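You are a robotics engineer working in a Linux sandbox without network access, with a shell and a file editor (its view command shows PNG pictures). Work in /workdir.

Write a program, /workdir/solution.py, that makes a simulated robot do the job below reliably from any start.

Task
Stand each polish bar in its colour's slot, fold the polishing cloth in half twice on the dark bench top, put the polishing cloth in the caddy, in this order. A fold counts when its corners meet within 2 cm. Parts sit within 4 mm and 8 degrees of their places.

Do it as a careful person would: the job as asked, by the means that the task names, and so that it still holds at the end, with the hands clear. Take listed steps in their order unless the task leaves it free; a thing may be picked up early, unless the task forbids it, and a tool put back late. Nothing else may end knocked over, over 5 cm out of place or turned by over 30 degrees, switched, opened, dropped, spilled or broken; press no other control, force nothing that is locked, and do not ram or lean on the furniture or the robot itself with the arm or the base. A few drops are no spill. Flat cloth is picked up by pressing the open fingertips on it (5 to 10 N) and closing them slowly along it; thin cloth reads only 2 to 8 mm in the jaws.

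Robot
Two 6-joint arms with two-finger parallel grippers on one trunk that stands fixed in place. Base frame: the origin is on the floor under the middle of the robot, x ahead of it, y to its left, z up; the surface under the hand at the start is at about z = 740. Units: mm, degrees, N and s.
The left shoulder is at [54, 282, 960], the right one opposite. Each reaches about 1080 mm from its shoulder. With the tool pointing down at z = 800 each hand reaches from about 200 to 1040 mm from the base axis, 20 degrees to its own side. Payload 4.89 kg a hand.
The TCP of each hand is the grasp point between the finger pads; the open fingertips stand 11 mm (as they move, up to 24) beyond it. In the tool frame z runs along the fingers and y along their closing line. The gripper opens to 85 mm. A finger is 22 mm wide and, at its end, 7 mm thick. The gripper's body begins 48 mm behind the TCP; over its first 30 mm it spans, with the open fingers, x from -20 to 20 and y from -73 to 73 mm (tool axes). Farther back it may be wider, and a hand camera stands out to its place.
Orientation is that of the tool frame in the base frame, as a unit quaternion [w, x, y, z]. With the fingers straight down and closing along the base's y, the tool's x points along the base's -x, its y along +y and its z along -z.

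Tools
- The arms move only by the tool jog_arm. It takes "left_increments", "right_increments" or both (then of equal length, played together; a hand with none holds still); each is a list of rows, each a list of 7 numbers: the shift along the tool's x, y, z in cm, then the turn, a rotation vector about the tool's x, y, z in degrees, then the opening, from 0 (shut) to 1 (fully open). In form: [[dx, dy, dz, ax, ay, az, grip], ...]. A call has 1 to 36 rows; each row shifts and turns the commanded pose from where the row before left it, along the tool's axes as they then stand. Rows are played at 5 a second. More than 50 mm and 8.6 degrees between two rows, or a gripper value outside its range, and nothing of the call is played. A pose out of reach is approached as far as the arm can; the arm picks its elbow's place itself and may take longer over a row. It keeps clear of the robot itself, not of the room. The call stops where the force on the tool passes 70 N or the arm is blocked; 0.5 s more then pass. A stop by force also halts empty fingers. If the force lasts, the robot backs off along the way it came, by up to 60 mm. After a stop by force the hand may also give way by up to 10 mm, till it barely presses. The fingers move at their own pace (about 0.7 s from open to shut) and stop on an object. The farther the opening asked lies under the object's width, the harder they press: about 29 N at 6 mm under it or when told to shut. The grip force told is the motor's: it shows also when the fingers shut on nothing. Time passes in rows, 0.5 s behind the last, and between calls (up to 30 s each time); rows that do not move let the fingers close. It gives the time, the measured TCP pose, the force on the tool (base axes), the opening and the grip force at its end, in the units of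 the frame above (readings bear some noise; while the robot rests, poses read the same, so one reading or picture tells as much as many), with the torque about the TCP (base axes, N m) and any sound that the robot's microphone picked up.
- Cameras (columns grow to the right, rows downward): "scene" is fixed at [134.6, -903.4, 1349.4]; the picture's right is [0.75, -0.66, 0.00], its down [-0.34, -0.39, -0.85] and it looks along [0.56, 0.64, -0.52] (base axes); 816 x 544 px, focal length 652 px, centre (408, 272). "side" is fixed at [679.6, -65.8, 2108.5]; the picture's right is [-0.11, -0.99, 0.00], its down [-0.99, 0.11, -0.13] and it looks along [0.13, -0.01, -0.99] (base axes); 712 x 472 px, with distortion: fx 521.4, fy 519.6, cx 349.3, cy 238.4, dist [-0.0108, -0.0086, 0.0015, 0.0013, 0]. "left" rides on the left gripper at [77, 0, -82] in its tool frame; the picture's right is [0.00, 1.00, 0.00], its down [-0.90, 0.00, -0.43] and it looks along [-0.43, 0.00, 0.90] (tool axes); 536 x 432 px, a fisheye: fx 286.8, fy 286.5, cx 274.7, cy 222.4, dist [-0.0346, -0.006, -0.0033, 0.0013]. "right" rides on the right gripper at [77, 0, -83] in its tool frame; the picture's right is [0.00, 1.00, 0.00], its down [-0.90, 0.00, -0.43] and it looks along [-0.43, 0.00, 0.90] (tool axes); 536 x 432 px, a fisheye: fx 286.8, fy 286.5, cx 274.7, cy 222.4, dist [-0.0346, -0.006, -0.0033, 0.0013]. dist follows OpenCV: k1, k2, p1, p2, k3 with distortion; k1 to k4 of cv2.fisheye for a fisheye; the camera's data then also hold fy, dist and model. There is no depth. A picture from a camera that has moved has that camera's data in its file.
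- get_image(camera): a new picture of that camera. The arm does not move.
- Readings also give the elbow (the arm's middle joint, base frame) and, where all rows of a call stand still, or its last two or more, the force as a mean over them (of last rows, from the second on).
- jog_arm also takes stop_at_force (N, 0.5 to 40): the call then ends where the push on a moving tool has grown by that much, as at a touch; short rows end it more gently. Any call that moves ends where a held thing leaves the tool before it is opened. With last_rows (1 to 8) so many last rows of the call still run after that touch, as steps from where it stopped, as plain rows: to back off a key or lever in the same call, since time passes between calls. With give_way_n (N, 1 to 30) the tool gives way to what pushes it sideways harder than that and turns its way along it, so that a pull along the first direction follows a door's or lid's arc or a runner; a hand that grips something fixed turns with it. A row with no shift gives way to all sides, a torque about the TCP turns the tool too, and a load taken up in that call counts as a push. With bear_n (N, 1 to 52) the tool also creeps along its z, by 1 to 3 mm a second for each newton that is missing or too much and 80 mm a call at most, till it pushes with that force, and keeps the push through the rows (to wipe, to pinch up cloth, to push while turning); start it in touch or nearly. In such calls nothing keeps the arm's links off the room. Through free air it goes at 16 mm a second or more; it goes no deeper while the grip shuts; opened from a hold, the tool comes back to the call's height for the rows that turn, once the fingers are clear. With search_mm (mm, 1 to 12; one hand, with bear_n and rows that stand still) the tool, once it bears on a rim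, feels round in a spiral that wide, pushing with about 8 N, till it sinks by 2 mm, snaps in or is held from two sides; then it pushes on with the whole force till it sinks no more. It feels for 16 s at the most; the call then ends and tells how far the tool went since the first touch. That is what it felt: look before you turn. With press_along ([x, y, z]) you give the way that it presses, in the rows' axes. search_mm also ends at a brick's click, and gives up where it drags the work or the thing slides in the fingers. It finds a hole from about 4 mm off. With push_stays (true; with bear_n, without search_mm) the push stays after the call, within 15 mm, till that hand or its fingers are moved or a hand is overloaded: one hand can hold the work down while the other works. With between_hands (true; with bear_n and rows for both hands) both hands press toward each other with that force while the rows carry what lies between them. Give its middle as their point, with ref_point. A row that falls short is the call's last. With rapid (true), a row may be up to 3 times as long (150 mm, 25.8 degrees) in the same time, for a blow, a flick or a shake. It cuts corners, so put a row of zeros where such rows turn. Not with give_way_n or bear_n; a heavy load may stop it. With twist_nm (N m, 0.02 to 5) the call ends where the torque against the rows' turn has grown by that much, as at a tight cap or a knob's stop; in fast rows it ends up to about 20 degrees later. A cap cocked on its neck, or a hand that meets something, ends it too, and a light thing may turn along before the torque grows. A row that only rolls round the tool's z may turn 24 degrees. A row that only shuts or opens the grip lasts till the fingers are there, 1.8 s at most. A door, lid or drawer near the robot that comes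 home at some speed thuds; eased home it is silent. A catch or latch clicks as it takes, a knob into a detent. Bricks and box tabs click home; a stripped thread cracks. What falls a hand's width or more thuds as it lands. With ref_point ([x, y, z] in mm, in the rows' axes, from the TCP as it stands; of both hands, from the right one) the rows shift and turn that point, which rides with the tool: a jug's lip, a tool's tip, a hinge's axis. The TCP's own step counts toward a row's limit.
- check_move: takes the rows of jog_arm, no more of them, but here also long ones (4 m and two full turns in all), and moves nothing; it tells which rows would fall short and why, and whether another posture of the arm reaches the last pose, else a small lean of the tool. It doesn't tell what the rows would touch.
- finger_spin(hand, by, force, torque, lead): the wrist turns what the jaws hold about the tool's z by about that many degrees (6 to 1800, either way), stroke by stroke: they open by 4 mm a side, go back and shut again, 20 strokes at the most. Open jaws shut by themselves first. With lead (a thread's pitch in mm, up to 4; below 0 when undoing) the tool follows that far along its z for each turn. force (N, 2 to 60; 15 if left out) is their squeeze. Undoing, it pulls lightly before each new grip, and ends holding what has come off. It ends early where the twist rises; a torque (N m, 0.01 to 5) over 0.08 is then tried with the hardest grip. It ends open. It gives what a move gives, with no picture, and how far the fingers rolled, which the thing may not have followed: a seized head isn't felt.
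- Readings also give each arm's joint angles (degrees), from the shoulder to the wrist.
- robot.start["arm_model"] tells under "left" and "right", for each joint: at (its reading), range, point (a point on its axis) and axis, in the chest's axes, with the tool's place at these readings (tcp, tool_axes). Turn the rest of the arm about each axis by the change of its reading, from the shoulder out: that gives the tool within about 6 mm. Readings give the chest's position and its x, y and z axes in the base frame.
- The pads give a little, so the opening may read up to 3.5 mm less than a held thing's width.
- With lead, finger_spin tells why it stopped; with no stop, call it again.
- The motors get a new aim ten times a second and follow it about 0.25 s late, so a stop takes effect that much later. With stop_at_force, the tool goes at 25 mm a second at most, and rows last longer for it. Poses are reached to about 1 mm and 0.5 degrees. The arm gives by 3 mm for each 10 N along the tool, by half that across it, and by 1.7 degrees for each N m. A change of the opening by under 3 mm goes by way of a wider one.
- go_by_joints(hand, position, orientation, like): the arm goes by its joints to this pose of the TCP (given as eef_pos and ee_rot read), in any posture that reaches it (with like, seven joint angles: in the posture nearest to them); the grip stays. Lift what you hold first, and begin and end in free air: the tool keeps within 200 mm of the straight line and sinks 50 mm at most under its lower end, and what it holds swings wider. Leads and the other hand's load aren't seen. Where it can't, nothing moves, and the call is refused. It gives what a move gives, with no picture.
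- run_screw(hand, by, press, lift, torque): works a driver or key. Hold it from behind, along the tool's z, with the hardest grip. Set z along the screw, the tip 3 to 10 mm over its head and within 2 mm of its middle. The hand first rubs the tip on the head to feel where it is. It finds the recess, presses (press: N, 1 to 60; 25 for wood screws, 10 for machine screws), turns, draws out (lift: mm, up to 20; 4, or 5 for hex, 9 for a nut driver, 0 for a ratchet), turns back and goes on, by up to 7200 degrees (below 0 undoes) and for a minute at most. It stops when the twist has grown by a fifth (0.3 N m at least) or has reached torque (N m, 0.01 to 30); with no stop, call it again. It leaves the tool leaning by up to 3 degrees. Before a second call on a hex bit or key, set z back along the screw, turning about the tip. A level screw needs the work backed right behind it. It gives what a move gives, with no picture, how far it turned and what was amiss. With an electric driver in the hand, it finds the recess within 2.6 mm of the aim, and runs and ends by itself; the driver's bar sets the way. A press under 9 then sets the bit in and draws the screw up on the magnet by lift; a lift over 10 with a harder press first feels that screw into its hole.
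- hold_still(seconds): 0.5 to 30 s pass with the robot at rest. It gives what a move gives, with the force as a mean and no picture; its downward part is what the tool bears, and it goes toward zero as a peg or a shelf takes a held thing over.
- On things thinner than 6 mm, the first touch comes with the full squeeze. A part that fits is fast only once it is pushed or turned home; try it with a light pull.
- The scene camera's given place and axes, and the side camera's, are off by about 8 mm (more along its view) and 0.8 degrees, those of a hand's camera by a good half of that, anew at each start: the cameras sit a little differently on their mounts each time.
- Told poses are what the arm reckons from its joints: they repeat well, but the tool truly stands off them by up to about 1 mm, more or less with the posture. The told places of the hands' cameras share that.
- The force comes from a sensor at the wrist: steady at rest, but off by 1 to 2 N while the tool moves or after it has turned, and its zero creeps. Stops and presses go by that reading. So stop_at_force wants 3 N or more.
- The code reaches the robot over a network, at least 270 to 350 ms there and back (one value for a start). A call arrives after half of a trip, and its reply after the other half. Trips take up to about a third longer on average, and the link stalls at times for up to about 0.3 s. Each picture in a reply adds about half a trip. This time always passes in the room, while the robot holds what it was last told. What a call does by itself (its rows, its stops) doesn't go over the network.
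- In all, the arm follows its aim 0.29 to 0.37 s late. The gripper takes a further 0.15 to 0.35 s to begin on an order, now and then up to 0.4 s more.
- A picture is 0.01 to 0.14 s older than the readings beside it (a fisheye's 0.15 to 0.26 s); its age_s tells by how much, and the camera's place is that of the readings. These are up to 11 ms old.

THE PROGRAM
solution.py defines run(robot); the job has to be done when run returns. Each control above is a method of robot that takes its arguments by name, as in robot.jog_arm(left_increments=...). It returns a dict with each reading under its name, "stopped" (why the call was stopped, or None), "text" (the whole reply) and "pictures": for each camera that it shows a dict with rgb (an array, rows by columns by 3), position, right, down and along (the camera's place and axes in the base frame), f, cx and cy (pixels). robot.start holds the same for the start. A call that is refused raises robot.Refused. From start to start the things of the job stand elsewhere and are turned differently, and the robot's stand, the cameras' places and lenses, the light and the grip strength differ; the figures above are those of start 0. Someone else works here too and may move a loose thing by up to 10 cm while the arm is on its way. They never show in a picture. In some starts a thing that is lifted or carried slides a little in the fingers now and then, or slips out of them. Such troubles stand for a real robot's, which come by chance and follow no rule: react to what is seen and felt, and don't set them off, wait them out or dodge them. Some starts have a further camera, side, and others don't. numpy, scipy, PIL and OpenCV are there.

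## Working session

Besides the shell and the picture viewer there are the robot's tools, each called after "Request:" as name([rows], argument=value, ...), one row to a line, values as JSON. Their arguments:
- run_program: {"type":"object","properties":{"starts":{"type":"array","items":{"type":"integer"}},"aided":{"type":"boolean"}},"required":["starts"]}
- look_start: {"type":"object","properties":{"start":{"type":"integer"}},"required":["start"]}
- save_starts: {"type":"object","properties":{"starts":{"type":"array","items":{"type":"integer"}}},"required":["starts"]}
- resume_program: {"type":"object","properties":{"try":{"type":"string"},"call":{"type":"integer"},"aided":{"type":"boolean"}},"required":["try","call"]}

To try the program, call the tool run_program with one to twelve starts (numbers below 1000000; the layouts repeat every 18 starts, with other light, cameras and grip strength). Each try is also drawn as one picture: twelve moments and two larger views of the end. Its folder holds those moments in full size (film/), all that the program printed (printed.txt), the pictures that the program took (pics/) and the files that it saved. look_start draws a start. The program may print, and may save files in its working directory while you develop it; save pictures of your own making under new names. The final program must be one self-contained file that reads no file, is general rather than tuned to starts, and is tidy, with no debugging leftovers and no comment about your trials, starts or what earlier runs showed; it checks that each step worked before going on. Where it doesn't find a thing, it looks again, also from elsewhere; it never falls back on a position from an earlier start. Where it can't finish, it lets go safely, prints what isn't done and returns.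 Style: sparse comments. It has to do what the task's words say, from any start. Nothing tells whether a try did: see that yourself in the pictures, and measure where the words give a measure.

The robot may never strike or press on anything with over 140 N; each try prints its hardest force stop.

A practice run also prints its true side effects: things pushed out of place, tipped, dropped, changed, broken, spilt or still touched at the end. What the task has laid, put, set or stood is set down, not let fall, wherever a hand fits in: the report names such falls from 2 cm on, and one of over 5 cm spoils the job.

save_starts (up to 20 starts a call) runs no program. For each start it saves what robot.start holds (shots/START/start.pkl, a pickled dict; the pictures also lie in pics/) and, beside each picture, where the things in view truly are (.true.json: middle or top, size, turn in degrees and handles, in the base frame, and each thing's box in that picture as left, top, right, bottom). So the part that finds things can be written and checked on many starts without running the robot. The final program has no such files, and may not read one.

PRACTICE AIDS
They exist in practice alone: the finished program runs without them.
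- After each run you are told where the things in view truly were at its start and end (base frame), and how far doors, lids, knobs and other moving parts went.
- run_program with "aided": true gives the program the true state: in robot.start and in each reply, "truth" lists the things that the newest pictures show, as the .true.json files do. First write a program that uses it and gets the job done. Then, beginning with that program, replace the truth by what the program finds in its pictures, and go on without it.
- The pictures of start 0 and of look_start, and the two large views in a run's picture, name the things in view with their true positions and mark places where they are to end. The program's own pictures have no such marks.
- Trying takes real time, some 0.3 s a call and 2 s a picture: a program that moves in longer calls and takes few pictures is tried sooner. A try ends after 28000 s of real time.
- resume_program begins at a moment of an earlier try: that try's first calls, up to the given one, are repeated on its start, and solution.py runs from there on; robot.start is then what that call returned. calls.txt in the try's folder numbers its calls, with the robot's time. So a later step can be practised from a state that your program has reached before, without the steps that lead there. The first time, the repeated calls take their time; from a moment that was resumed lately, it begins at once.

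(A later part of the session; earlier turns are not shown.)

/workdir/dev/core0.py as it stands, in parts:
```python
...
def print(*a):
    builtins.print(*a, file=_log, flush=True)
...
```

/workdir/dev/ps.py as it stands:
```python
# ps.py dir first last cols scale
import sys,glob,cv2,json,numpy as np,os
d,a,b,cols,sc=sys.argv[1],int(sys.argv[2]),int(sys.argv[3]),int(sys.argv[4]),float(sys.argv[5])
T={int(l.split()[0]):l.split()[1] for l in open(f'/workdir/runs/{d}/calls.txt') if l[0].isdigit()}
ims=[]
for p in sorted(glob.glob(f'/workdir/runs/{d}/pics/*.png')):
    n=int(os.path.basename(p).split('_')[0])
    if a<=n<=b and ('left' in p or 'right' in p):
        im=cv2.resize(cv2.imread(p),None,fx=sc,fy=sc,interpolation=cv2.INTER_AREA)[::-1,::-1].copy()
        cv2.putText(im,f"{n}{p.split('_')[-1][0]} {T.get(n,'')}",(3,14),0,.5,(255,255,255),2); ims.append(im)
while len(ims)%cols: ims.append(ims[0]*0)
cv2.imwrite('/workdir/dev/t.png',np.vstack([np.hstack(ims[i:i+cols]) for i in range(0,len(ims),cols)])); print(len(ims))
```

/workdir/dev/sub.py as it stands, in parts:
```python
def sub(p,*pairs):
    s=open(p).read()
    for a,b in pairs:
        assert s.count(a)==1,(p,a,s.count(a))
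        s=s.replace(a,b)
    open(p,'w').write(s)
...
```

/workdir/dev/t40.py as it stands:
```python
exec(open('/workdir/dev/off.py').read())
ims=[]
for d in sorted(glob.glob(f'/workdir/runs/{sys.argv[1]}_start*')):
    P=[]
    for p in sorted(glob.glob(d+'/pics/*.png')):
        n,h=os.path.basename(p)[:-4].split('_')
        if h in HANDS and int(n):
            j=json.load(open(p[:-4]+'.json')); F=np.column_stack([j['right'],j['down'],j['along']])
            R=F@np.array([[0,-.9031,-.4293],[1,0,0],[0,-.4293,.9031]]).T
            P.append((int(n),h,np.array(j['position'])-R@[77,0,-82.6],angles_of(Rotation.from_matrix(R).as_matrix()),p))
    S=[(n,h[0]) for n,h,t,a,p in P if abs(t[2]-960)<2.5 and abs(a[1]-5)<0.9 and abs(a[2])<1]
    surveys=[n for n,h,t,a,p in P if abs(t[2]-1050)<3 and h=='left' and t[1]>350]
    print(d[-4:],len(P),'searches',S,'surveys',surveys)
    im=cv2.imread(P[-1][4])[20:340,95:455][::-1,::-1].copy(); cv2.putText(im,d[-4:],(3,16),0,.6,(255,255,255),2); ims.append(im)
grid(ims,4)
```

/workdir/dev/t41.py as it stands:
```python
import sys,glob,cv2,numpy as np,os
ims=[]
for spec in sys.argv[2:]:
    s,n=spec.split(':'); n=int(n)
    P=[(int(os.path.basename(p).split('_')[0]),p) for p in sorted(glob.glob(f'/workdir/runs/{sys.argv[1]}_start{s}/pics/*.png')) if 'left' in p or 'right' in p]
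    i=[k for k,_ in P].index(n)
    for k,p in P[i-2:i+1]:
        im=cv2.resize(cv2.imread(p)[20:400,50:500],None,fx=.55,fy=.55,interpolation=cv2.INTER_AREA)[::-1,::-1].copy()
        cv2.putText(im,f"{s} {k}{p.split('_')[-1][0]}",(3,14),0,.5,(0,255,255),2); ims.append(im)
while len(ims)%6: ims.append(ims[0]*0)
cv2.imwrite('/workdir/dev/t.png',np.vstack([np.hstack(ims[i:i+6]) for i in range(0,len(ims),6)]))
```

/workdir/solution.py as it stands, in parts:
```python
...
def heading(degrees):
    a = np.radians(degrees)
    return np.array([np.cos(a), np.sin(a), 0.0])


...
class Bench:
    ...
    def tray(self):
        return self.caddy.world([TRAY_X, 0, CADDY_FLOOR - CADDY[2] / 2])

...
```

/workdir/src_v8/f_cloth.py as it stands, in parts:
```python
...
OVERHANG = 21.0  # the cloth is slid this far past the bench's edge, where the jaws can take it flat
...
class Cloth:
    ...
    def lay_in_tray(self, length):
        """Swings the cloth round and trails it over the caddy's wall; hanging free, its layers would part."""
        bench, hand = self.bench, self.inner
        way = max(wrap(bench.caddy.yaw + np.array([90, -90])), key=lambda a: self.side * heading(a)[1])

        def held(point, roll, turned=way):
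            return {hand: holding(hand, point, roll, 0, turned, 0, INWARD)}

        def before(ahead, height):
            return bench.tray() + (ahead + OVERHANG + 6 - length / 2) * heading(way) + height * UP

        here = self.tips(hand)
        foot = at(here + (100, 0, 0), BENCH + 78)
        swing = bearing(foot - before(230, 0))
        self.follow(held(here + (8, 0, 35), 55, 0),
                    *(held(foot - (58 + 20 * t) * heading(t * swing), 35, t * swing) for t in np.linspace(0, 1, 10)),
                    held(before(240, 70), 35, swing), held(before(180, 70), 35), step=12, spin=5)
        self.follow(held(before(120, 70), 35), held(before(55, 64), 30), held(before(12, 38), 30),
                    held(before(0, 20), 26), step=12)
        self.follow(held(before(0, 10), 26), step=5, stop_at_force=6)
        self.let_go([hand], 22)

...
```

View /workdir/dev/t2.png

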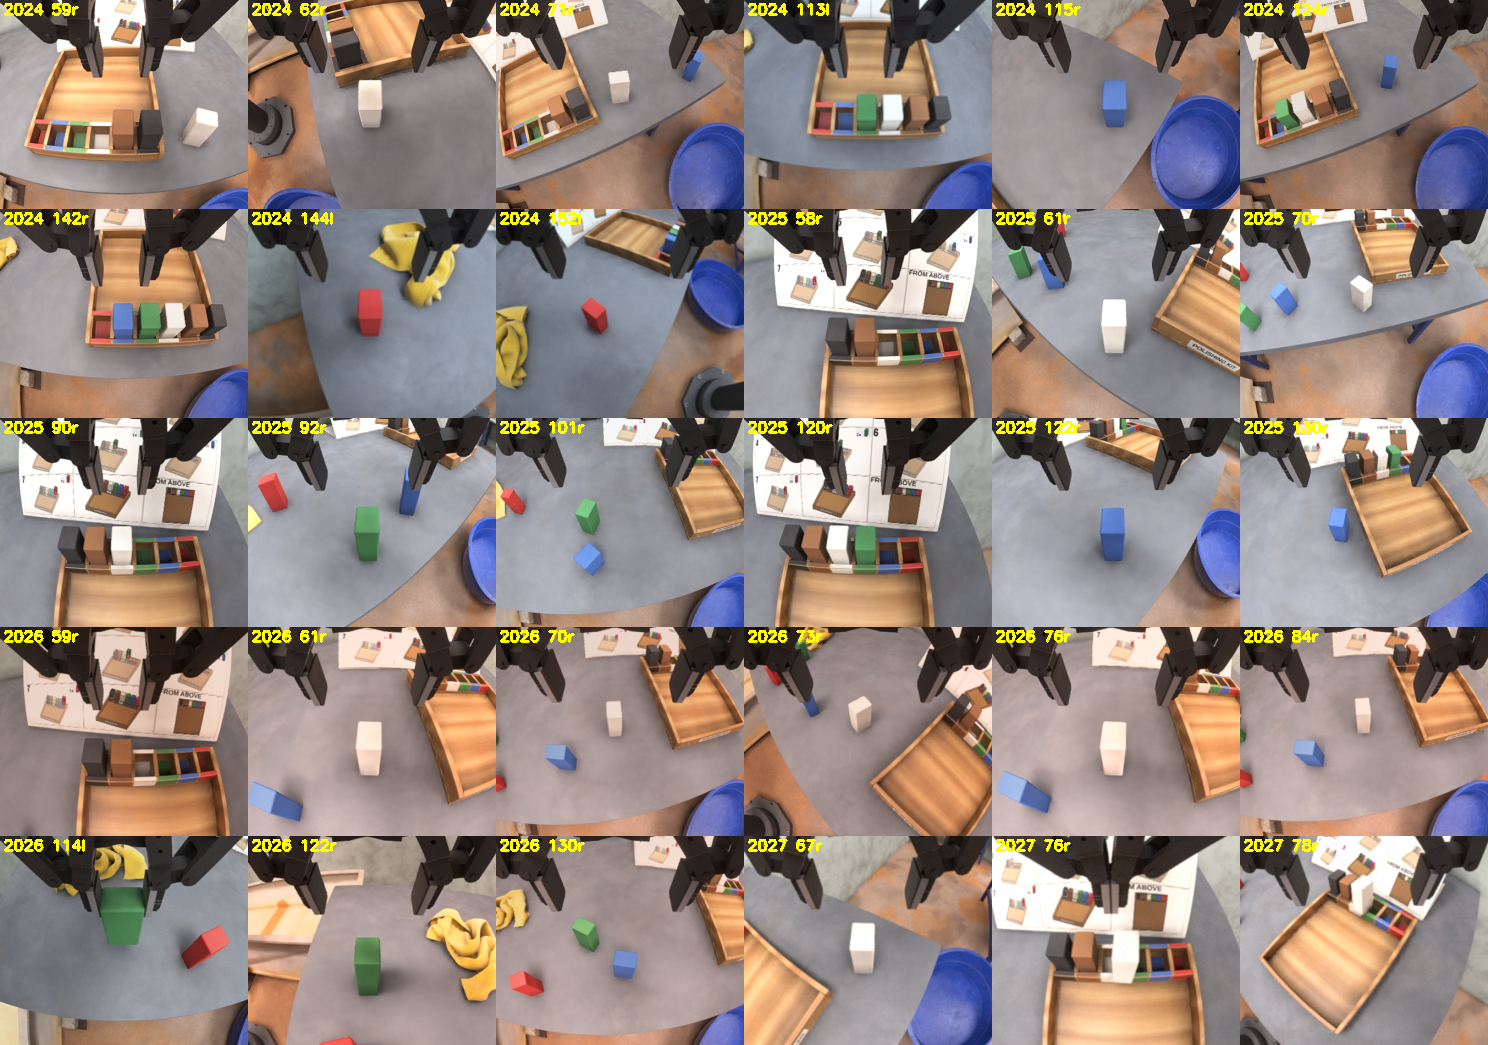

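View /workdir/dev/t.png

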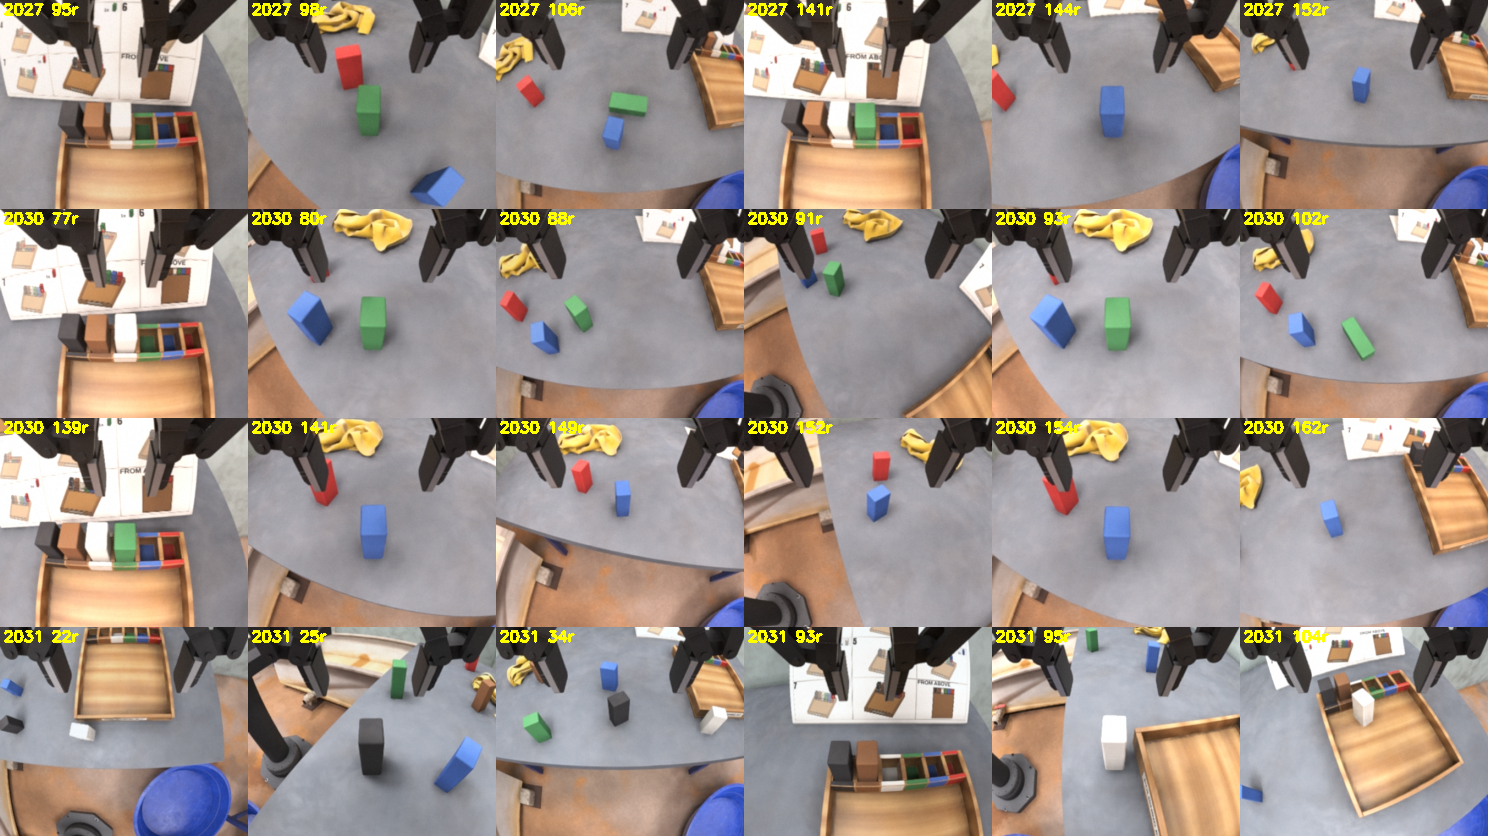

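```bash
cd /workdir; python3 - <<'E'
import sys; sys.path.insert(0,'dev')
from sub import *
sub('src/f_cloth.py',("""key=lambda a: self.side * heading(a)[1])
""","""key=lambda a: self.side * heading(a)[1])
        middle = bench.tray() + 4 * heading(way + 90 * self.side)  # the trailing end lags behind the swing
"""),("return bench.tray() + (ahead + OVERHANG + 6 - length / 2)","return middle + (ahead + OVERHANG + 10 - length / 2)"))
E
python3 dev/prod.py; diff prod_v2.py solution.py; cp solution.py prod_v3.py; grep -n "#" solution.py | grep -v -- "-----"; grep -n "print\|open(\|import\|truth" solution.py; (nohup sh -c 'for i in $(seq 1 540); do echo $(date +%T) $(free -m | awk "/Mem/{print \$3}") $(pgrep -c python); sleep 10; done' > /tmp/mem2.log 2>&1 &)
```

```text
unused ['_', '__init__']
undefined ['trouble']
1617 lines; longest 130 over 130: 0
1512a1513
>         middle = bench.tray() + 4 * heading(way + 90 * self.side)  # the trailing end lags behind the swing
1518c1519
<             return bench.tray() + (ahead + OVERHANG + 6 - length / 2) * heading(way) + height * UP
---
>             return middle + (ahead + OVERHANG + 10 - length / 2) * heading(way) + height * UP
16:TONES = {  # log(red / green), log(blue / green) and their spreads
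23:CADDY = np.array([274.0, 224.0, 36.0])  # its x points to the row of slots
415:STANDING = [(np.eye(3), 0)]  # the bar's axes and how high its lowest corner is off the floor
1197:OVERHANG = 21.0  # the cloth is slid this far past the bench's edge, where the jaws can take it flat
1199:OUTWARD, BEHIND, INWARD = 1, 0, -1  # where the hand's camera is
1402:                if self.holders and dist(self.tips(OTHER[hand])[:2], tip) < 185:  # too short for two hands
1429:            if short.min() < -slack:  # cloth buckles when pushed, so it is drawn back by its far part
1513:        middle = bench.tray() + 4 * heading(way + 90 * self.side)  # the trailing end lags behind the swing
1545:            strict, lenient = (Shape([view], plan, tray[2] + 8, least) for least in (0.95, 0.65))  # wood in glare is yellowish
2:import contextlib
3:import itertools
5:import cv2
6:import numpy as np
7:from scipy import ndimage
8:from scipy.optimize import least_squares, linear_sum_assignment
9:from scipy.spatial.transform import Rotation
1612:        print("The bars stand in their slots and the folded cloth lies in the caddy.")
1614:        print(f"Not done: {'; '.join(to_do)} ({trouble})")
```

Request:
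run_program(starts=[2032,2033,2034,2035,2036,2037,2038,2039,2040,2041,2042,2043])

```text
start 2032: the program ran to its end; ended at 787 s after 345 calls; force stops 0; side effects: none; picture: runs/033_start2032/film.png
truly, at the start (base frame, mm): black polish bar middle [776.0, -475.0, 777.0], turned -166.0 degrees; brown polish bar middle [864.0, 198.0, 777.0], turned -122.0 degrees; white polish bar middle [833.0, -171.0, 777.0], turned 80.0 degrees; green polish bar middle [693.0, 261.0, 777.0], turned -17.0 degrees; blue polish bar middle [788.0, -5.0, 777.0], turned 3.0 degrees; red polish bar middle [936.0, 135.0, 777.0], turned 48.0 degrees; polishing cloth middle [894.0, 278.0, 762.0], its own corners [[834.0, 371.0, 741.0], [872.0, 290.0, 742.0], [862.0, 252.0, 773.0], [1020.0, 308.0, 741.0]], 25% lying open; dark bench top top [945.0, 10.0, 740.0], turned -90.0 degrees; caddy top [821.0, -320.0, 748.0], turned -90.0 degrees; caddy middle [844.0, -320.0, 758.0], turned -90.0 degrees
truly, at the end (base frame, mm): black polish bar middle [953.0, -233.0, 785.0], turned -91.0 degrees; brown polish bar middle [953.0, -269.0, 785.0], turned -90.0 degrees; white polish bar middle [951.0, -303.0, 785.0], turned 90.0 degrees; green polish bar middle [951.0, -339.0, 785.0], turned -90.0 degrees; blue polish bar middle [952.0, -373.0, 785.0], turned -90.0 degrees; red polish bar middle [951.0, -408.0, 785.0], turned 90.0 degrees; polishing cloth middle [815.0, -318.0, 752.0], its own corners [[884.0, -233.0, 753.0], [881.0, -235.0, 755.0], [883.0, -241.0, 749.0], [884.0, -240.0, 751.0]], 27% lying open; dark bench top top [945.0, 10.0, 740.0], turned -90.0 degrees; caddy top [819.0, -320.0, 748.0], turned -90.0 degrees; caddy middle [842.0,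 -320.0, 758.0], turned -90.0 degrees
The bars stand in their slots and the folded cloth lies in the caddy.

start 2033: the program ran to its end; ended at 679 s after 305 calls; force stops 0; side effects: none; picture: runs/033_start2033/film.png
truly, at the start (base frame, mm): black polish bar middle [657.0, 81.0, 777.0], turned 55.0 degrees; brown polish bar middle [682.0, 303.0, 777.0], turned -94.0 degrees; white polish bar middle [661.0, -264.0, 777.0], turned -70.0 degrees; green polish bar middle [751.0, 238.0, 777.0], turned -61.0 degrees; blue polish bar middle [765.0, -81.0, 777.0], turned -67.0 degrees; red polish bar middle [614.0, 159.0, 777.0], turned 168.0 degrees; polishing cloth middle [901.0, 361.0, 761.0], its own corners [[831.0, 440.0, 747.0], [873.0, 379.0, 741.0], [844.0, 324.0, 745.0], [1057.0, 374.0, 741.0]], 27% lying open; dark bench top top [945.0, 60.0, 740.0], turned -90.0 degrees; caddy top [821.0, -270.0, 748.0], turned -90.0 degrees; caddy middle [844.0, -270.0, 758.0], turned -90.0 degrees
truly, at the end (base frame, mm): black polish bar middle [954.0, -183.0, 785.0], turned 90.0 degrees; brown polish bar middle [954.0, -218.0, 785.0], turned -90.0 degrees; white polish bar middle [954.0, -252.0, 785.0], turned -90.0 degrees; green polish bar middle [953.0, -289.0, 785.0], turned -90.0 degrees; blue polish bar middle [954.0, -324.0, 785.0], turned -90.0 degrees; red polish bar middle [954.0, -358.0, 785.0], turned 90.0 degrees; polishing cloth middle [820.0, -270.0, 752.0], its own corners [[902.0, -203.0, 749.0], [897.0, -197.0, 760.0], [898.0, -192.0, 756.0], [902.0, -204.0, 751.0]], 26% lying open; dark bench top top [945.0, 60.0, 740.0], turned -90.0 degrees; caddy top [821.0, -270.0, 748.0], turned -90.0 degrees; caddy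 middle [844.0, -270.0, 758.0], turned -90.0 degrees
The bars stand in their slots and the folded cloth lies in the caddy.

start 2034: the program ran to its end; ended at 722 s after 338 calls; force stops 0; side effects: none; picture: runs/033_start2034/film.png
truly, at the start (base frame, mm): black polish bar middle [759.0, -62.0, 777.0], turned 61.0 degrees; brown polish bar middle [698.0, -32.0, 777.0], turned 78.0 degrees; white polish bar middle [662.0, -262.0, 777.0], turned -132.0 degrees; green polish bar middle [814.0, 388.0, 778.0], turned 83.0 degrees; blue polish bar middle [822.0, -116.0, 777.0], turned 146.0 degrees; red polish bar middle [780.0, 7.0, 777.0], turned -92.0 degrees; polishing cloth middle [879.0, 285.0, 761.0], its own corners [[825.0, 374.0, 741.0], [832.0, 270.0, 743.0], [834.0, 236.0, 750.0], [983.0, 351.0, 741.0]], 25% lying open; dark bench top top [945.0, -40.0, 740.0], turned -90.0 degrees; caddy top [821.0, -370.0, 748.0], turned -90.0 degrees
truly, at the end (base frame, mm): black polish bar middle [953.0, -284.0, 785.0], turned 90.0 degrees; brown polish bar middle [952.0, -319.0, 785.0], turned 90.0 degrees; white polish bar middle [951.0, -354.0, 785.0], turned -90.0 degrees; green polish bar middle [952.0, -389.0, 785.0], turned 90.0 degrees; blue polish bar middle [952.0, -424.0, 785.0], turned 89.0 degrees; red polish bar middle [952.0, -459.0, 785.0], turned -90.0 degrees; polishing cloth middle [818.0, -370.0, 752.0], its own corners [[902.0, -305.0, 749.0], [895.0, -300.0, 755.0], [901.0, -298.0, 752.0], [901.0, -306.0, 751.0]], 25% lying open; dark bench top top [945.0, -40.0, 740.0], turned -90.0 degrees; caddy top [819.0, -370.0, 748.0], turned -90.0 degrees; caddy middle [842.0, -370.0, 758.0], turned -90.0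 degrees
The bars stand in their slots and the folded cloth lies in the caddy.

start 2035: the program ran to its end; ended at 650 s after 303 calls; force stops 0; side effects: none; picture: runs/033_start2035/film.png
truly, at the start (base frame, mm): black polish bar middle [759.0, -211.0, 777.0], turned -84.0 degrees; brown polish bar middle [816.0, -107.0, 777.0], turned -88.0 degrees; white polish bar middle [642.0, -305.0, 777.0], turned -85.0 degrees; green polish bar middle [715.0, -13.0, 777.0], turned 87.0 degrees; blue polish bar middle [703.0, -211.0, 777.0], turned -86.0 degrees; red polish bar middle [662.0, 36.0, 777.0], turned -18.0 degrees; polishing cloth middle [922.0, 259.0, 758.0], its own corners [[871.0, 359.0, 741.0], [904.0, 277.0, 741.0], [869.0, 205.0, 751.0], [1028.0, 322.0, 741.0]], 27% lying open; dark bench top top [945.0, -90.0, 740.0], turned -90.0 degrees; caddy top [821.0, -420.0, 748.0], turned -90.0 degrees; caddy middle [844.0, -420.0, 758.0], turned -90.0 degrees
truly, at the end (base frame, mm): black polish bar middle [954.0, -334.0, 785.0], turned -90.0 degrees; brown polish bar middle [953.0, -367.0, 785.0], turned -90.0 degrees; white polish bar middle [953.0, -403.0, 785.0], turned -90.0 degrees; green polish bar middle [953.0, -437.0, 785.0], turned 90.0 degrees; blue polish bar middle [953.0, -474.0, 785.0], turned -90.0 degrees; red polish bar middle [953.0, -507.0, 785.0], turned -89.0 degrees; polishing cloth middle [823.0, -421.0, 752.0], its own corners [[906.0, -356.0, 749.0], [902.0, -352.0, 758.0], [905.0, -349.0, 756.0], [904.0, -356.0, 751.0]], 26% lying open; dark bench top top [945.0, -90.0, 740.0], turned -90.0 degrees; caddy top [820.0, -420.0, 748.0], turned -90.0 degrees; caddy middle [843.0, -420.0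, 758.0], turned -90.0 degrees
The bars stand in their slots and the folded cloth lies in the caddy.

start 2036: the program ran to its end; ended at 697 s after 303 calls; force stops 0; side effects: none; picture: runs/033_start2036/film.png
truly, at the start (base frame, mm): black polish bar middle [760.0, -253.0, 777.0], turned 78.0 degrees; brown polish bar middle [643.0, 48.0, 777.0], turned 37.0 degrees; white polish bar middle [622.0, -176.0, 777.0], turned -17.0 degrees; green polish bar middle [900.0, 105.0, 777.0], turned -142.0 degrees; blue polish bar middle [884.0, -219.0, 777.0], turned -122.0 degrees; red polish bar middle [735.0, 208.0, 777.0], turned 155.0 degrees; polishing cloth middle [950.0, 287.0, 758.0], its own corners [[882.0, 363.0, 741.0], [934.0, 297.0, 741.0], [903.0, 249.0, 741.0], [1057.0, 346.0, 741.0]], 26% lying open; dark bench top top [945.0, -90.0, 740.0], turned -90.0 degrees; caddy top [821.0, -420.0, 748.0], turned -90.0 degrees
truly, at the end (base frame, mm): black polish bar middle [954.0, -333.0, 785.0], turned 90.0 degrees; brown polish bar middle [952.0, -368.0, 785.0], turned -90.0 degrees; white polish bar middle [953.0, -403.0, 785.0], turned -92.0 degrees; green polish bar middle [952.0, -438.0, 785.0], turned -90.0 degrees; blue polish bar middle [953.0, -473.0, 785.0], turned -88.0 degrees; red polish bar middle [953.0, -507.0, 785.0], turned 90.0 degrees; polishing cloth middle [819.0, -418.0, 752.0], its own corners [[901.0, -349.0, 749.0], [897.0, -346.0, 759.0], [900.0, -344.0, 753.0], [896.0, -349.0, 751.0]], 25% lying open; dark bench top top [945.0, -90.0, 740.0], turned -90.0 degrees; caddy top [820.0, -420.0, 748.0], turned -90.0 degrees; caddy middle [843.0, -420.0, 758.0], turned -90.0 degrees
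The bars stand in their slots and the folded cloth lies in the caddy.

start 2037: the program ran to its end; ended at 688 s after 308 calls; force stops 0; side effects: none; picture: runs/033_start2037/film.png
truly, at the start (base frame, mm): black polish bar middle [670.0, -501.0, 777.0], turned 117.0 degrees; brown polish bar middle [846.0, 88.0, 777.0], turned -4.0 degrees; white polish bar middle [716.0, -254.0, 777.0], turned -52.0 degrees; green polish bar middle [793.0, 12.0, 777.0], turned -62.0 degrees; blue polish bar middle [636.0, -130.0, 777.0], turned 30.0 degrees; red polish bar middle [658.0, -67.0, 777.0], turned 143.0 degrees; polishing cloth middle [856.0, 296.0, 760.0], its own corners [[756.0, 335.0, 744.0], [830.0, 291.0, 742.0], [818.0, 234.0, 741.0], [909.0, 386.0, 741.0]], 23% lying open; dark bench top top [945.0, -90.0, 740.0], turned -90.0 degrees; caddy top [821.0, -420.0, 748.0], turned -90.0 degrees; caddy middle [844.0, -420.0, 758.0], turned -90.0 degrees
truly, at the end (base frame, mm): black polish bar middle [953.0, -332.0, 785.0], turned 90.0 degrees; brown polish bar middle [954.0, -368.0, 785.0], turned -89.0 degrees; white polish bar middle [953.0, -403.0, 785.0], turned -90.0 degrees; green polish bar middle [954.0, -438.0, 785.0], turned -90.0 degrees; blue polish bar middle [955.0, -472.0, 785.0], turned 90.0 degrees; red polish bar middle [953.0, -507.0, 785.0], turned 90.0 degrees; polishing cloth middle [821.0, -420.0, 752.0], its own corners [[904.0, -352.0, 749.0], [898.0, -350.0, 757.0], [901.0, -346.0, 755.0], [904.0, -352.0, 751.0]], 26% lying open; dark bench top top [945.0, -90.0, 740.0], turned -90.0 degrees; caddy top [821.0, -420.0, 748.0], turned -90.0 degrees; caddy middle [844.0, -420.0, 758.0], turned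 -90.0 degrees
The bars stand in their slots and the folded cloth lies in the caddy.

start 2038: the program ran to its end; ended at 1137 s after 490 calls; force stops 0; side effects: none; picture: runs/033_start2038/film.png
truly, at the start (base frame, mm): black polish bar middle [909.0, -138.0, 777.0], turned -152.0 degrees; brown polish bar middle [709.0, -123.0, 777.0], turned -124.0 degrees; white polish bar middle [678.0, -183.0, 777.0], turned -103.0 degrees; green polish bar middle [737.0, 212.0, 777.0], turned -75.0 degrees; blue polish bar middle [745.0, -199.0, 777.0], turned 95.0 degrees; red polish bar middle [872.0, -31.0, 777.0], turned 158.0 degrees; polishing cloth middle [965.0, 299.0, 762.0], its own corners [[866.0, 330.0, 754.0], [924.0, 282.0, 743.0], [950.0, 213.0, 741.0], [1035.0, 392.0, 741.0]], 25% lying open; dark bench top top [945.0, -40.0, 740.0], turned -90.0 degrees; caddy top [821.0, -370.0, 748.0], turned -90.0 degrees; caddy middle [844.0, -370.0, 758.0], turned -90.0 degrees
truly, at the end (base frame, mm): black polish bar middle [954.0, -283.0, 785.0], turned -90.0 degrees; brown polish bar middle [953.0, -317.0, 785.0], turned -89.0 degrees; white polish bar middle [954.0, -353.0, 785.0], turned -90.0 degrees; green polish bar middle [954.0, -388.0, 785.0], turned -90.0 degrees; blue polish bar middle [953.0, -422.0, 785.0], turned 91.0 degrees; red polish bar middle [953.0, -458.0, 785.0], turned 89.0 degrees; polishing cloth middle [820.0, -369.0, 752.0], its own corners [[893.0, -288.0, 758.0], [889.0, -289.0, 759.0], [892.0, -292.0, 749.0], [888.0, -291.0, 756.0]], 26% lying open; dark bench top top [945.0, -40.0, 740.0], turned -90.0 degrees; caddy top [821.0, -370.0, 748.0], turned -90.0 degrees; caddy middle [844.0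, -370.0, 758.0], turned -90.0 degrees
The bars stand in their slots and the folded cloth lies in the caddy.

start 2039: the program ran to its end; ended at 710 s after 323 calls; force stops 0; side effects: none; picture: runs/033_start2039/film.png
truly, at the start (base frame, mm): black polish bar middle [883.0, -148.0, 777.0], turned -102.0 degrees; brown polish bar middle [898.0, 139.0, 777.0], turned -57.0 degrees; white polish bar middle [674.0, -477.0, 777.0], turned 108.0 degrees; green polish bar middle [681.0, 137.0, 777.0], turned 131.0 degrees; blue polish bar middle [860.0, 80.0, 777.0], turned 168.0 degrees; red polish bar middle [673.0, 15.0, 777.0], turned 43.0 degrees; polishing cloth middle [945.0, 347.0, 759.0], its own corners [[850.0, 388.0, 745.0], [921.0, 354.0, 741.0], [929.0, 275.0, 755.0], [1031.0, 448.0, 741.0]], 27% lying open; dark bench top top [945.0, 10.0, 740.0], turned -90.0 degrees; caddy top [821.0, -320.0, 748.0], turned -90.0 degrees
truly, at the end (base frame, mm): black polish bar middle [955.0, -234.0, 785.0], turned -90.0 degrees; brown polish bar middle [954.0, -268.0, 785.0], turned -90.0 degrees; white polish bar middle [954.0, -304.0, 785.0], turned 90.0 degrees; green polish bar middle [953.0, -338.0, 785.0], turned 90.0 degrees; blue polish bar middle [954.0, -373.0, 785.0], turned 90.0 degrees; red polish bar middle [954.0, -408.0, 785.0], turned 90.0 degrees; polishing cloth middle [821.0, -320.0, 752.0], its own corners [[903.0, -252.0, 749.0], [900.0, -249.0, 761.0], [902.0, -247.0, 754.0], [900.0, -250.0, 750.0]], 26% lying open; dark bench top top [945.0, 10.0, 740.0], turned -90.0 degrees; caddy top [821.0, -320.0, 748.0], turned -90.0 degrees; caddy middle [844.0, -320.0, 758.0], turned -90.0 degrees
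The bars stand in their slots and the folded cloth lies in the caddy.

start 2040: the program ran to its end; ended at 708 s after 323 calls; force stops 0; side effects: none; picture: runs/033_start2040/film.png
truly, at the start (base frame, mm): black polish bar middle [647.0, 57.0, 777.0], turned -72.0 degrees; brown polish bar middle [751.0, 462.0, 777.0], turned -60.0 degrees; white polish bar middle [664.0, -357.0, 777.0], turned -77.0 degrees; green polish bar middle [723.0, 288.0, 777.0], turned -10.0 degrees; blue polish bar middle [670.0, -481.0, 777.0], turned 145.0 degrees; red polish bar middle [764.0, 228.0, 777.0], turned 154.0 degrees; polishing cloth middle [930.0, 305.0, 757.0], its own corners [[833.0, 346.0, 748.0], [905.0, 303.0, 741.0], [915.0, 239.0, 744.0], [1001.0, 399.0, 741.0]], 26% lying open; dark bench top top [945.0, 10.0, 740.0], turned -90.0 degrees; caddy top [821.0, -320.0, 748.0], turned -90.0 degrees; caddy middle [844.0, -320.0, 758.0], turned -90.0 degrees
truly, at the end (base frame, mm): black polish bar middle [952.0, -233.0, 785.0], turned -91.0 degrees; brown polish bar middle [951.0, -267.0, 785.0], turned -90.0 degrees; white polish bar middle [952.0, -303.0, 785.0], turned -89.0 degrees; green polish bar middle [952.0, -337.0, 785.0], turned -90.0 degrees; blue polish bar middle [952.0, -373.0, 785.0], turned 90.0 degrees; red polish bar middle [952.0, -408.0, 785.0], turned 90.0 degrees; polishing cloth middle [820.0, -321.0, 752.0], its own corners [[903.0, -255.0, 749.0], [898.0, -250.0, 758.0], [902.0, -249.0, 756.0], [900.0, -254.0, 751.0]], 25% lying open; dark bench top top [945.0, 10.0, 740.0], turned -90.0 degrees; caddy top [819.0, -320.0, 748.0], turned -90.0 degrees; caddy middle [842.0, -320.0, 758.0], turned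 -90.0 degrees
The bars stand in their slots and the folded cloth lies in the caddy.

start 2041: the program ran to its end; ended at 1387 s after 612 calls; force stops 0; side effects: none; picture: runs/033_start2041/film.png
truly, at the start (base frame, mm): black polish bar middle [754.0, -264.0, 777.0], turned 171.0 degrees; brown polish bar middle [850.0, 307.0, 777.0], turned -156.0 degrees; white polish bar middle [702.0, -498.0, 777.0], turned -124.0 degrees; green polish bar middle [906.0, 99.0, 777.0], turned -115.0 degrees; blue polish bar middle [729.0, -134.0, 777.0], turned -2.0 degrees; red polish bar middle [720.0, -49.0, 777.0], turned -101.0 degrees; polishing cloth middle [991.0, 208.0, 760.0], its own corners [[898.0, 263.0, 742.0], [956.0, 196.0, 741.0], [940.0, 159.0, 741.0], [1078.0, 273.0, 741.0]], 22% lying open; dark bench top top [995.0, -90.0, 740.0], turned -90.0 degrees; caddy top [871.0, -420.0, 748.0], turned -90.0 degrees; caddy middle [894.0, -420.0, 758.0], turned -90.0 degrees
truly, at the end (base frame, mm): black polish bar middle [1002.0, -333.0, 785.0], turned 90.0 degrees; brown polish bar middle [1003.0, -368.0, 785.0], turned 90.0 degrees; white polish bar middle [1003.0, -403.0, 785.0], turned -90.0 degrees; green polish bar middle [1002.0, -438.0, 785.0], turned -90.0 degrees; blue polish bar middle [1002.0, -472.0, 785.0], turned -90.0 degrees; red polish bar middle [1003.0, -508.0, 785.0], turned -90.0 degrees; polishing cloth middle [871.0, -419.0, 753.0], its own corners [[953.0, -351.0, 749.0], [949.0, -348.0, 760.0], [949.0, -343.0, 755.0], [951.0, -350.0, 750.0]], 25% lying open; dark bench top top [995.0, -90.0, 740.0], turned -90.0 degrees; caddy top [870.0, -421.0, 748.0], turned -90.0 degrees; caddy middle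 [893.0, -420.0, 758.0], turned -90.0 degrees
The bars stand in their slots and the folded cloth lies in the caddy.

start 2042: the program ran to its end; ended at 746 s after 346 calls; force stops 0; side effects: none; picture: runs/033_start2042/film.png
truly, at the start (base frame, mm): black polish bar middle [815.0, -532.0, 777.0], turned 118.0 degrees; brown polish bar middle [903.0, -14.0, 777.0], turned -81.0 degrees; white polish bar middle [681.0, -385.0, 777.0], turned -18.0 degrees; green polish bar middle [707.0, 307.0, 777.0], turned 105.0 degrees; blue polish bar middle [661.0, -570.0, 777.0], turned 34.0 degrees; red polish bar middle [801.0, 409.0, 777.0], turned 70.0 degrees; polishing cloth middle [886.0, 261.0, 757.0], its own corners [[797.0, 322.0, 741.0], [864.0, 268.0, 746.0], [877.0, 194.0, 765.0], [935.0, 363.0, 741.0]], 26% lying open; dark bench top top [945.0, -90.0, 740.0], turned -90.0 degrees; caddy top [808.0, -212.0, 748.0], turned 90.0 degrees; caddy middle [785.0, -212.0, 758.0], turned 90.0 degrees; leaflet middle [1057.0, -273.0, 873.0], turned -91.0 degrees
truly, at the end (base frame, mm): black polish bar middle [672.0, -298.0, 785.0], turned 90.0 degrees; brown polish bar middle [673.0, -264.0, 785.0], turned -90.0 degrees; white polish bar middle [674.0, -229.0, 785.0], turned -90.0 degrees; green polish bar middle [674.0, -194.0, 785.0], turned 90.0 degrees; blue polish bar middle [675.0, -160.0, 785.0], turned 90.0 degrees; red polish bar middle [675.0, -124.0, 785.0], turned 90.0 degrees; polishing cloth middle [807.0, -212.0, 752.0], its own corners [[891.0, -145.0, 749.0], [883.0, -142.0, 759.0], [883.0, -138.0, 757.0], [889.0, -145.0, 751.0]], 26% lying open; dark bench top top [945.0, -90.0, 740.0], turned -90.0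 degrees; caddy top [806.0, -213.0, 748.0], turned 90.0 degrees; caddy middle [783.0, -213.0, 758.0], turned 90.0 degrees
The bars stand in their slots and the folded cloth lies in the caddy.

start 2043: the program ran to its end; ended at 710 s after 307 calls; force stops 0; side effects: none; picture: runs/033_start2043/film.png
truly, at the start (base frame, mm): black polish bar middle [694.0, -463.0, 777.0], turned -24.0 degrees; brown polish bar middle [769.0, 132.0, 777.0], turned -3.0 degrees; white polish bar middle [707.0, -226.0, 777.0], turned 125.0 degrees; green polish bar middle [715.0, 49.0, 777.0], turned 51.0 degrees; blue polish bar middle [739.0, -56.0, 777.0], turned 41.0 degrees; red polish bar middle [901.0, 136.0, 777.0], turned 160.0 degrees; polishing cloth middle [938.0, 340.0, 758.0], its own corners [[880.0, 432.0, 744.0], [917.0, 357.0, 743.0], [890.0, 187.0, 742.0], [1064.0, 374.0, 741.0]], 33% lying open; dark bench top top [995.0, -40.0, 740.0], turned -90.0 degrees; caddy top [871.0, -370.0, 748.0], turned -90.0 degrees; caddy middle [894.0, -370.0, 758.0], turned -90.0 degrees
truly, at the end (base frame, mm): black polish bar middle [1003.0, -283.0, 785.0], turned -90.0 degrees; brown polish bar middle [1002.0, -317.0, 785.0], turned -90.0 degrees; white polish bar middle [1003.0, -352.0, 785.0], turned 90.0 degrees; green polish bar middle [1003.0, -388.0, 785.0], turned 90.0 degrees; blue polish bar middle [1002.0, -422.0, 785.0], turned 90.0 degrees; red polish bar middle [1004.0, -457.0, 785.0], turned 89.0 degrees; polishing cloth middle [873.0, -366.0, 752.0], its own corners [[958.0, -300.0, 749.0], [952.0, -295.0, 756.0], [952.0, -294.0, 753.0], [955.0, -302.0, 751.0]], 25% lying open; dark bench top top [995.0, -40.0,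 740.0], turned -90.0 degrees; caddy top [870.0, -369.0, 748.0], turned -90.0 degrees; caddy middle [893.0, -369.0, 758.0], turned -90.0 degrees
The bars stand in their slots and the folded cloth lies in the caddy.
```

```bash
cd /workdir; cmp solution.py prod_v3.py && echo same; python3 - <<'E'
import numpy as np,itertools
R={2032:([[884,-233,753],[881,-235,755],[883,-241,749],[884,-240,751]],(842,-320),-90,[(953,-233),(953,-269),(951,-303),(951,-339),(952,-373),(951,-408)]),
2033:([[902,-203,749],[897,-197,760],[898,-192,756],[902,-204,751]],(844,-270),-90,[(954,-183),(954,-218),(954,-252),(953,-289),(954,-324),(954,-358)]),
2034:([[902,-305,749],[895,-300,755],[901,-298,752],[901,-306,751]],(842,-370),-90,[(953,-284),(952,-319),(951,-354),(952,-389),(952,-424),(952,-459)]),
2035:([[906,-356,749],[902,-352,758],[905,-349,756],[904,-356,751]],(843,-420),-90,[(954,-334),(953,-367),(953,-403),(953,-437),(953,-474),(953,-507)]),
2036:([[901,-349,749],[897,-346,759],[900,-344,753],[896,-349,751]],(843,-420),-90,[(954,-333),(952,-368),(953,-403),(952,-438),(953,-473),(953,-507)]),
2037:([[904,-352,749],[898,-350,757],[901,-346,755],[904,-352,751]],(844,-420),-90,[(953,-332),(954,-368),(953,-403),(954,-438),(955,-472),(953,-507)]),
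2038:([[893,-288,758],[889,-289,759],[892,-292,749],[888,-291,756]],(844,-370),-90,[(954,-283),(953,-317),(954,-353),(954,-388),(953,-422),(953,-458)]),
2039:([[903,-252,749],[900,-249,761],[902,-247,754],[900,-250,750]],(844,-320),-90,[(955,-234),(954,-268),(954,-304),(953,-338),(954,-373),(954,-408)]),
2040:([[903,-255,749],[898,-250,758],[902,-249,756],[900,-254,751]],(842,-320),-90,[(952,-233),(951,-267),(952,-303),(952,-337),(952,-373),(952,-408)]),
2041:([[953,-351,749],[949,-348,760],[949,-343,755],[951,-350,750]],(893,-420),-90,[(1002,-333),(1003,-368),(1003,-403),(1002,-438),(1002,-472),(1003,-508)]),
2042:([[891,-145,749],[883,-142,759],[883,-138,757],[889,-145,751]],(783,-213),90,[(672,-298),(673,-264),(674,-229),(674,-194),(675,-160),(675,-124)]),
2043:([[958,-300,749],[952,-295,756],[952,-294,753],[955,-302,751]],(893,-369),-90,[(1003,-283),(1002,-317),(1003,-352),(1003,-388),(1002,-422),(1004,-457)])}
for s,(C,c,yaw,B) in R.items():
    C=np.array(C); k=1 if yaw<0 else -1
    slots=np.array(c)+k*np.column_stack([np.full(6,109.5),35*np.arange(2.5,-3,-1)])
    print(s,'corner gap',round(max(np.linalg.norm(a-b) for a,b in itertools.combinations(C,2)),1),'worst bar',np.linalg.norm(slots-B,axis=1).max().round(1))
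E
python3 dev/t40.py 033
```

```text
same
2032 corner gap 9.0 worst bar 2.1
2033 corner gap 13.6 worst bar 1.6
2034 corner gap 10.5 worst bar 2.1
2035 corner gap 10.6 worst bar 2.1
2036 corner gap 11.2 worst bar 1.6
2037 corner gap 10.2 worst bar 1.6
2038 corner gap 10.9 worst bar 0.7
2039 corner gap 12.7 worst bar 2.1
2040 corner gap 11.4 worst bar 0.7
2041 corner gap 12.1 worst bar 0.7
2042 corner gap 13.3 worst bar 2.9
2043 corner gap 10.5 worst bar 1.6
2032 80 searches [] surveys [2]
2033 75 searches [] surveys [2]
2034 85 searches [] surveys [2]
2035 76 searches [] surveys [2]
2036 74 searches [] surveys [2]
2037 78 searches [(53, 'r'), (55, 'r')] surveys [2]
2038 93 searches [] surveys [2]
2039 78 searches [] surveys [2]
2040 79 searches [] surveys [2]
2041 146 searches [(34, 'r'), (36, 'r'), (48, 'r'), (50, 'r'), (85, 'l'), (87, 'l')] surveys [2]
2042 85 searches [(34, 'r'), (36, 'r'), (143, 'l'), (145, 'l'), (155, 'l'), (157, 'l')] surveys [2]
2043 76 searches [] surveys [2]
```

View /workdir/dev/t.png

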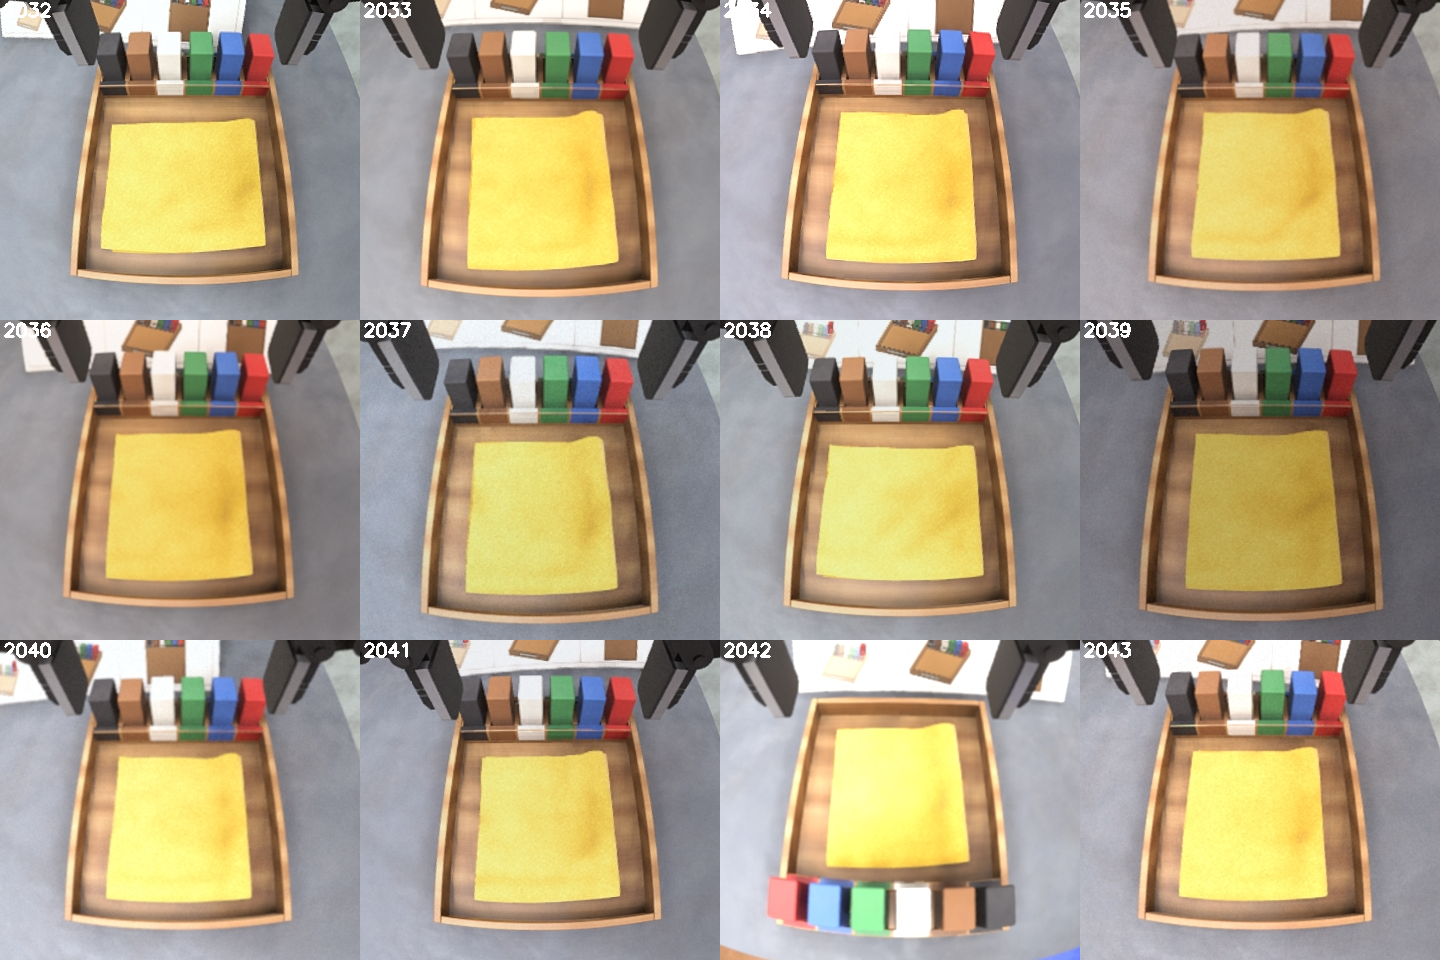

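View /workdir/runs/033_start2041/film.png

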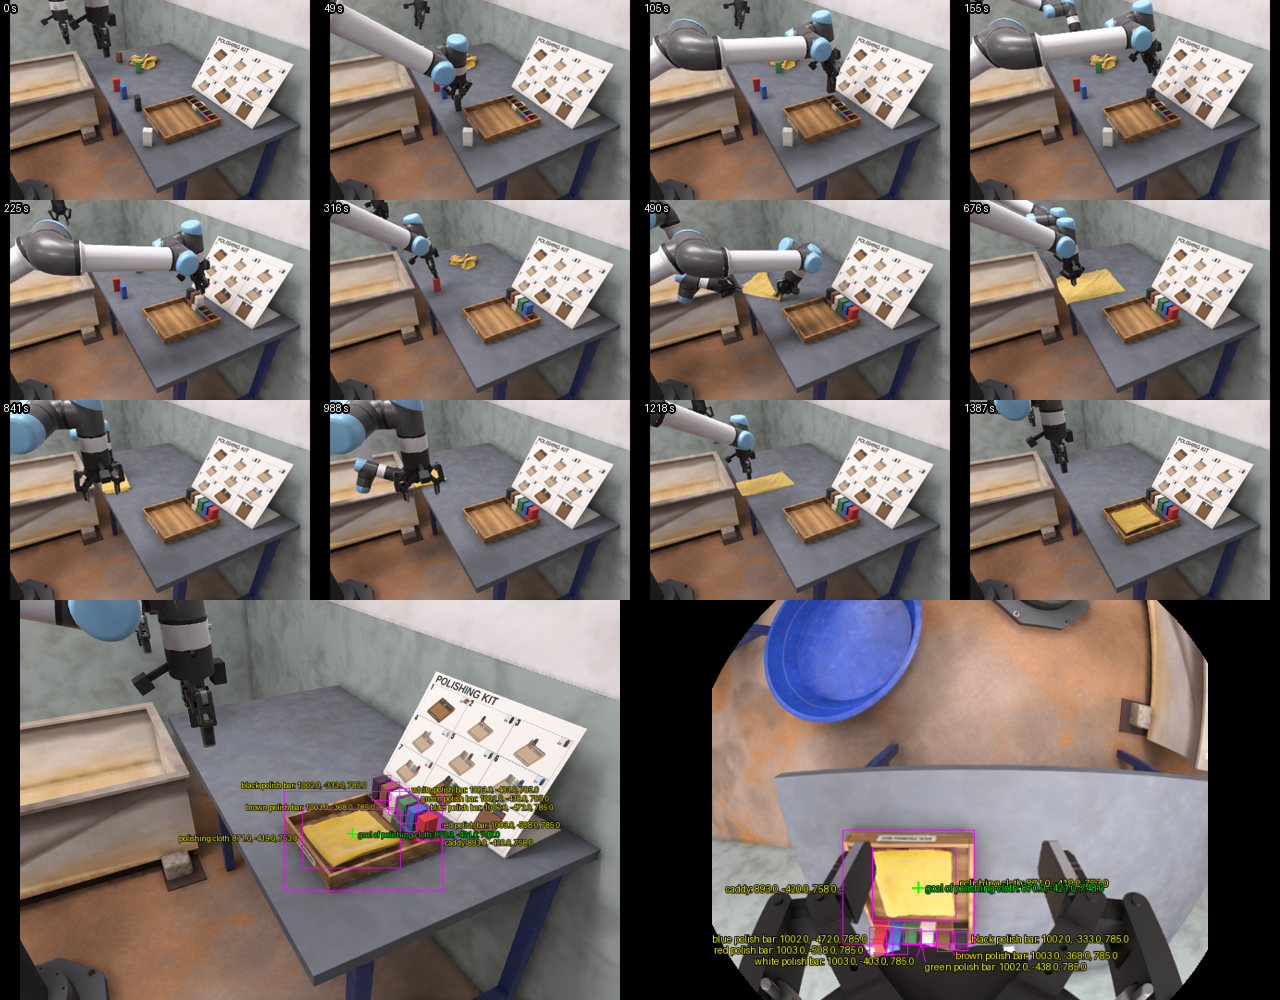

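```bash
cd /workdir; python3 dev/t41.py 033 2037:53 2041:34 2041:48 2041:85 2042:34 2042:143 2042:155; cp dev/t.png dev/t2.png; python3 dev/ps.py 033_start2041 345 600 10 0.3; cp dev/t.png dev/m0.png;  python3 dev/ps.py 033_start2038 175 480 10 0.3
```

```text
60
40
```

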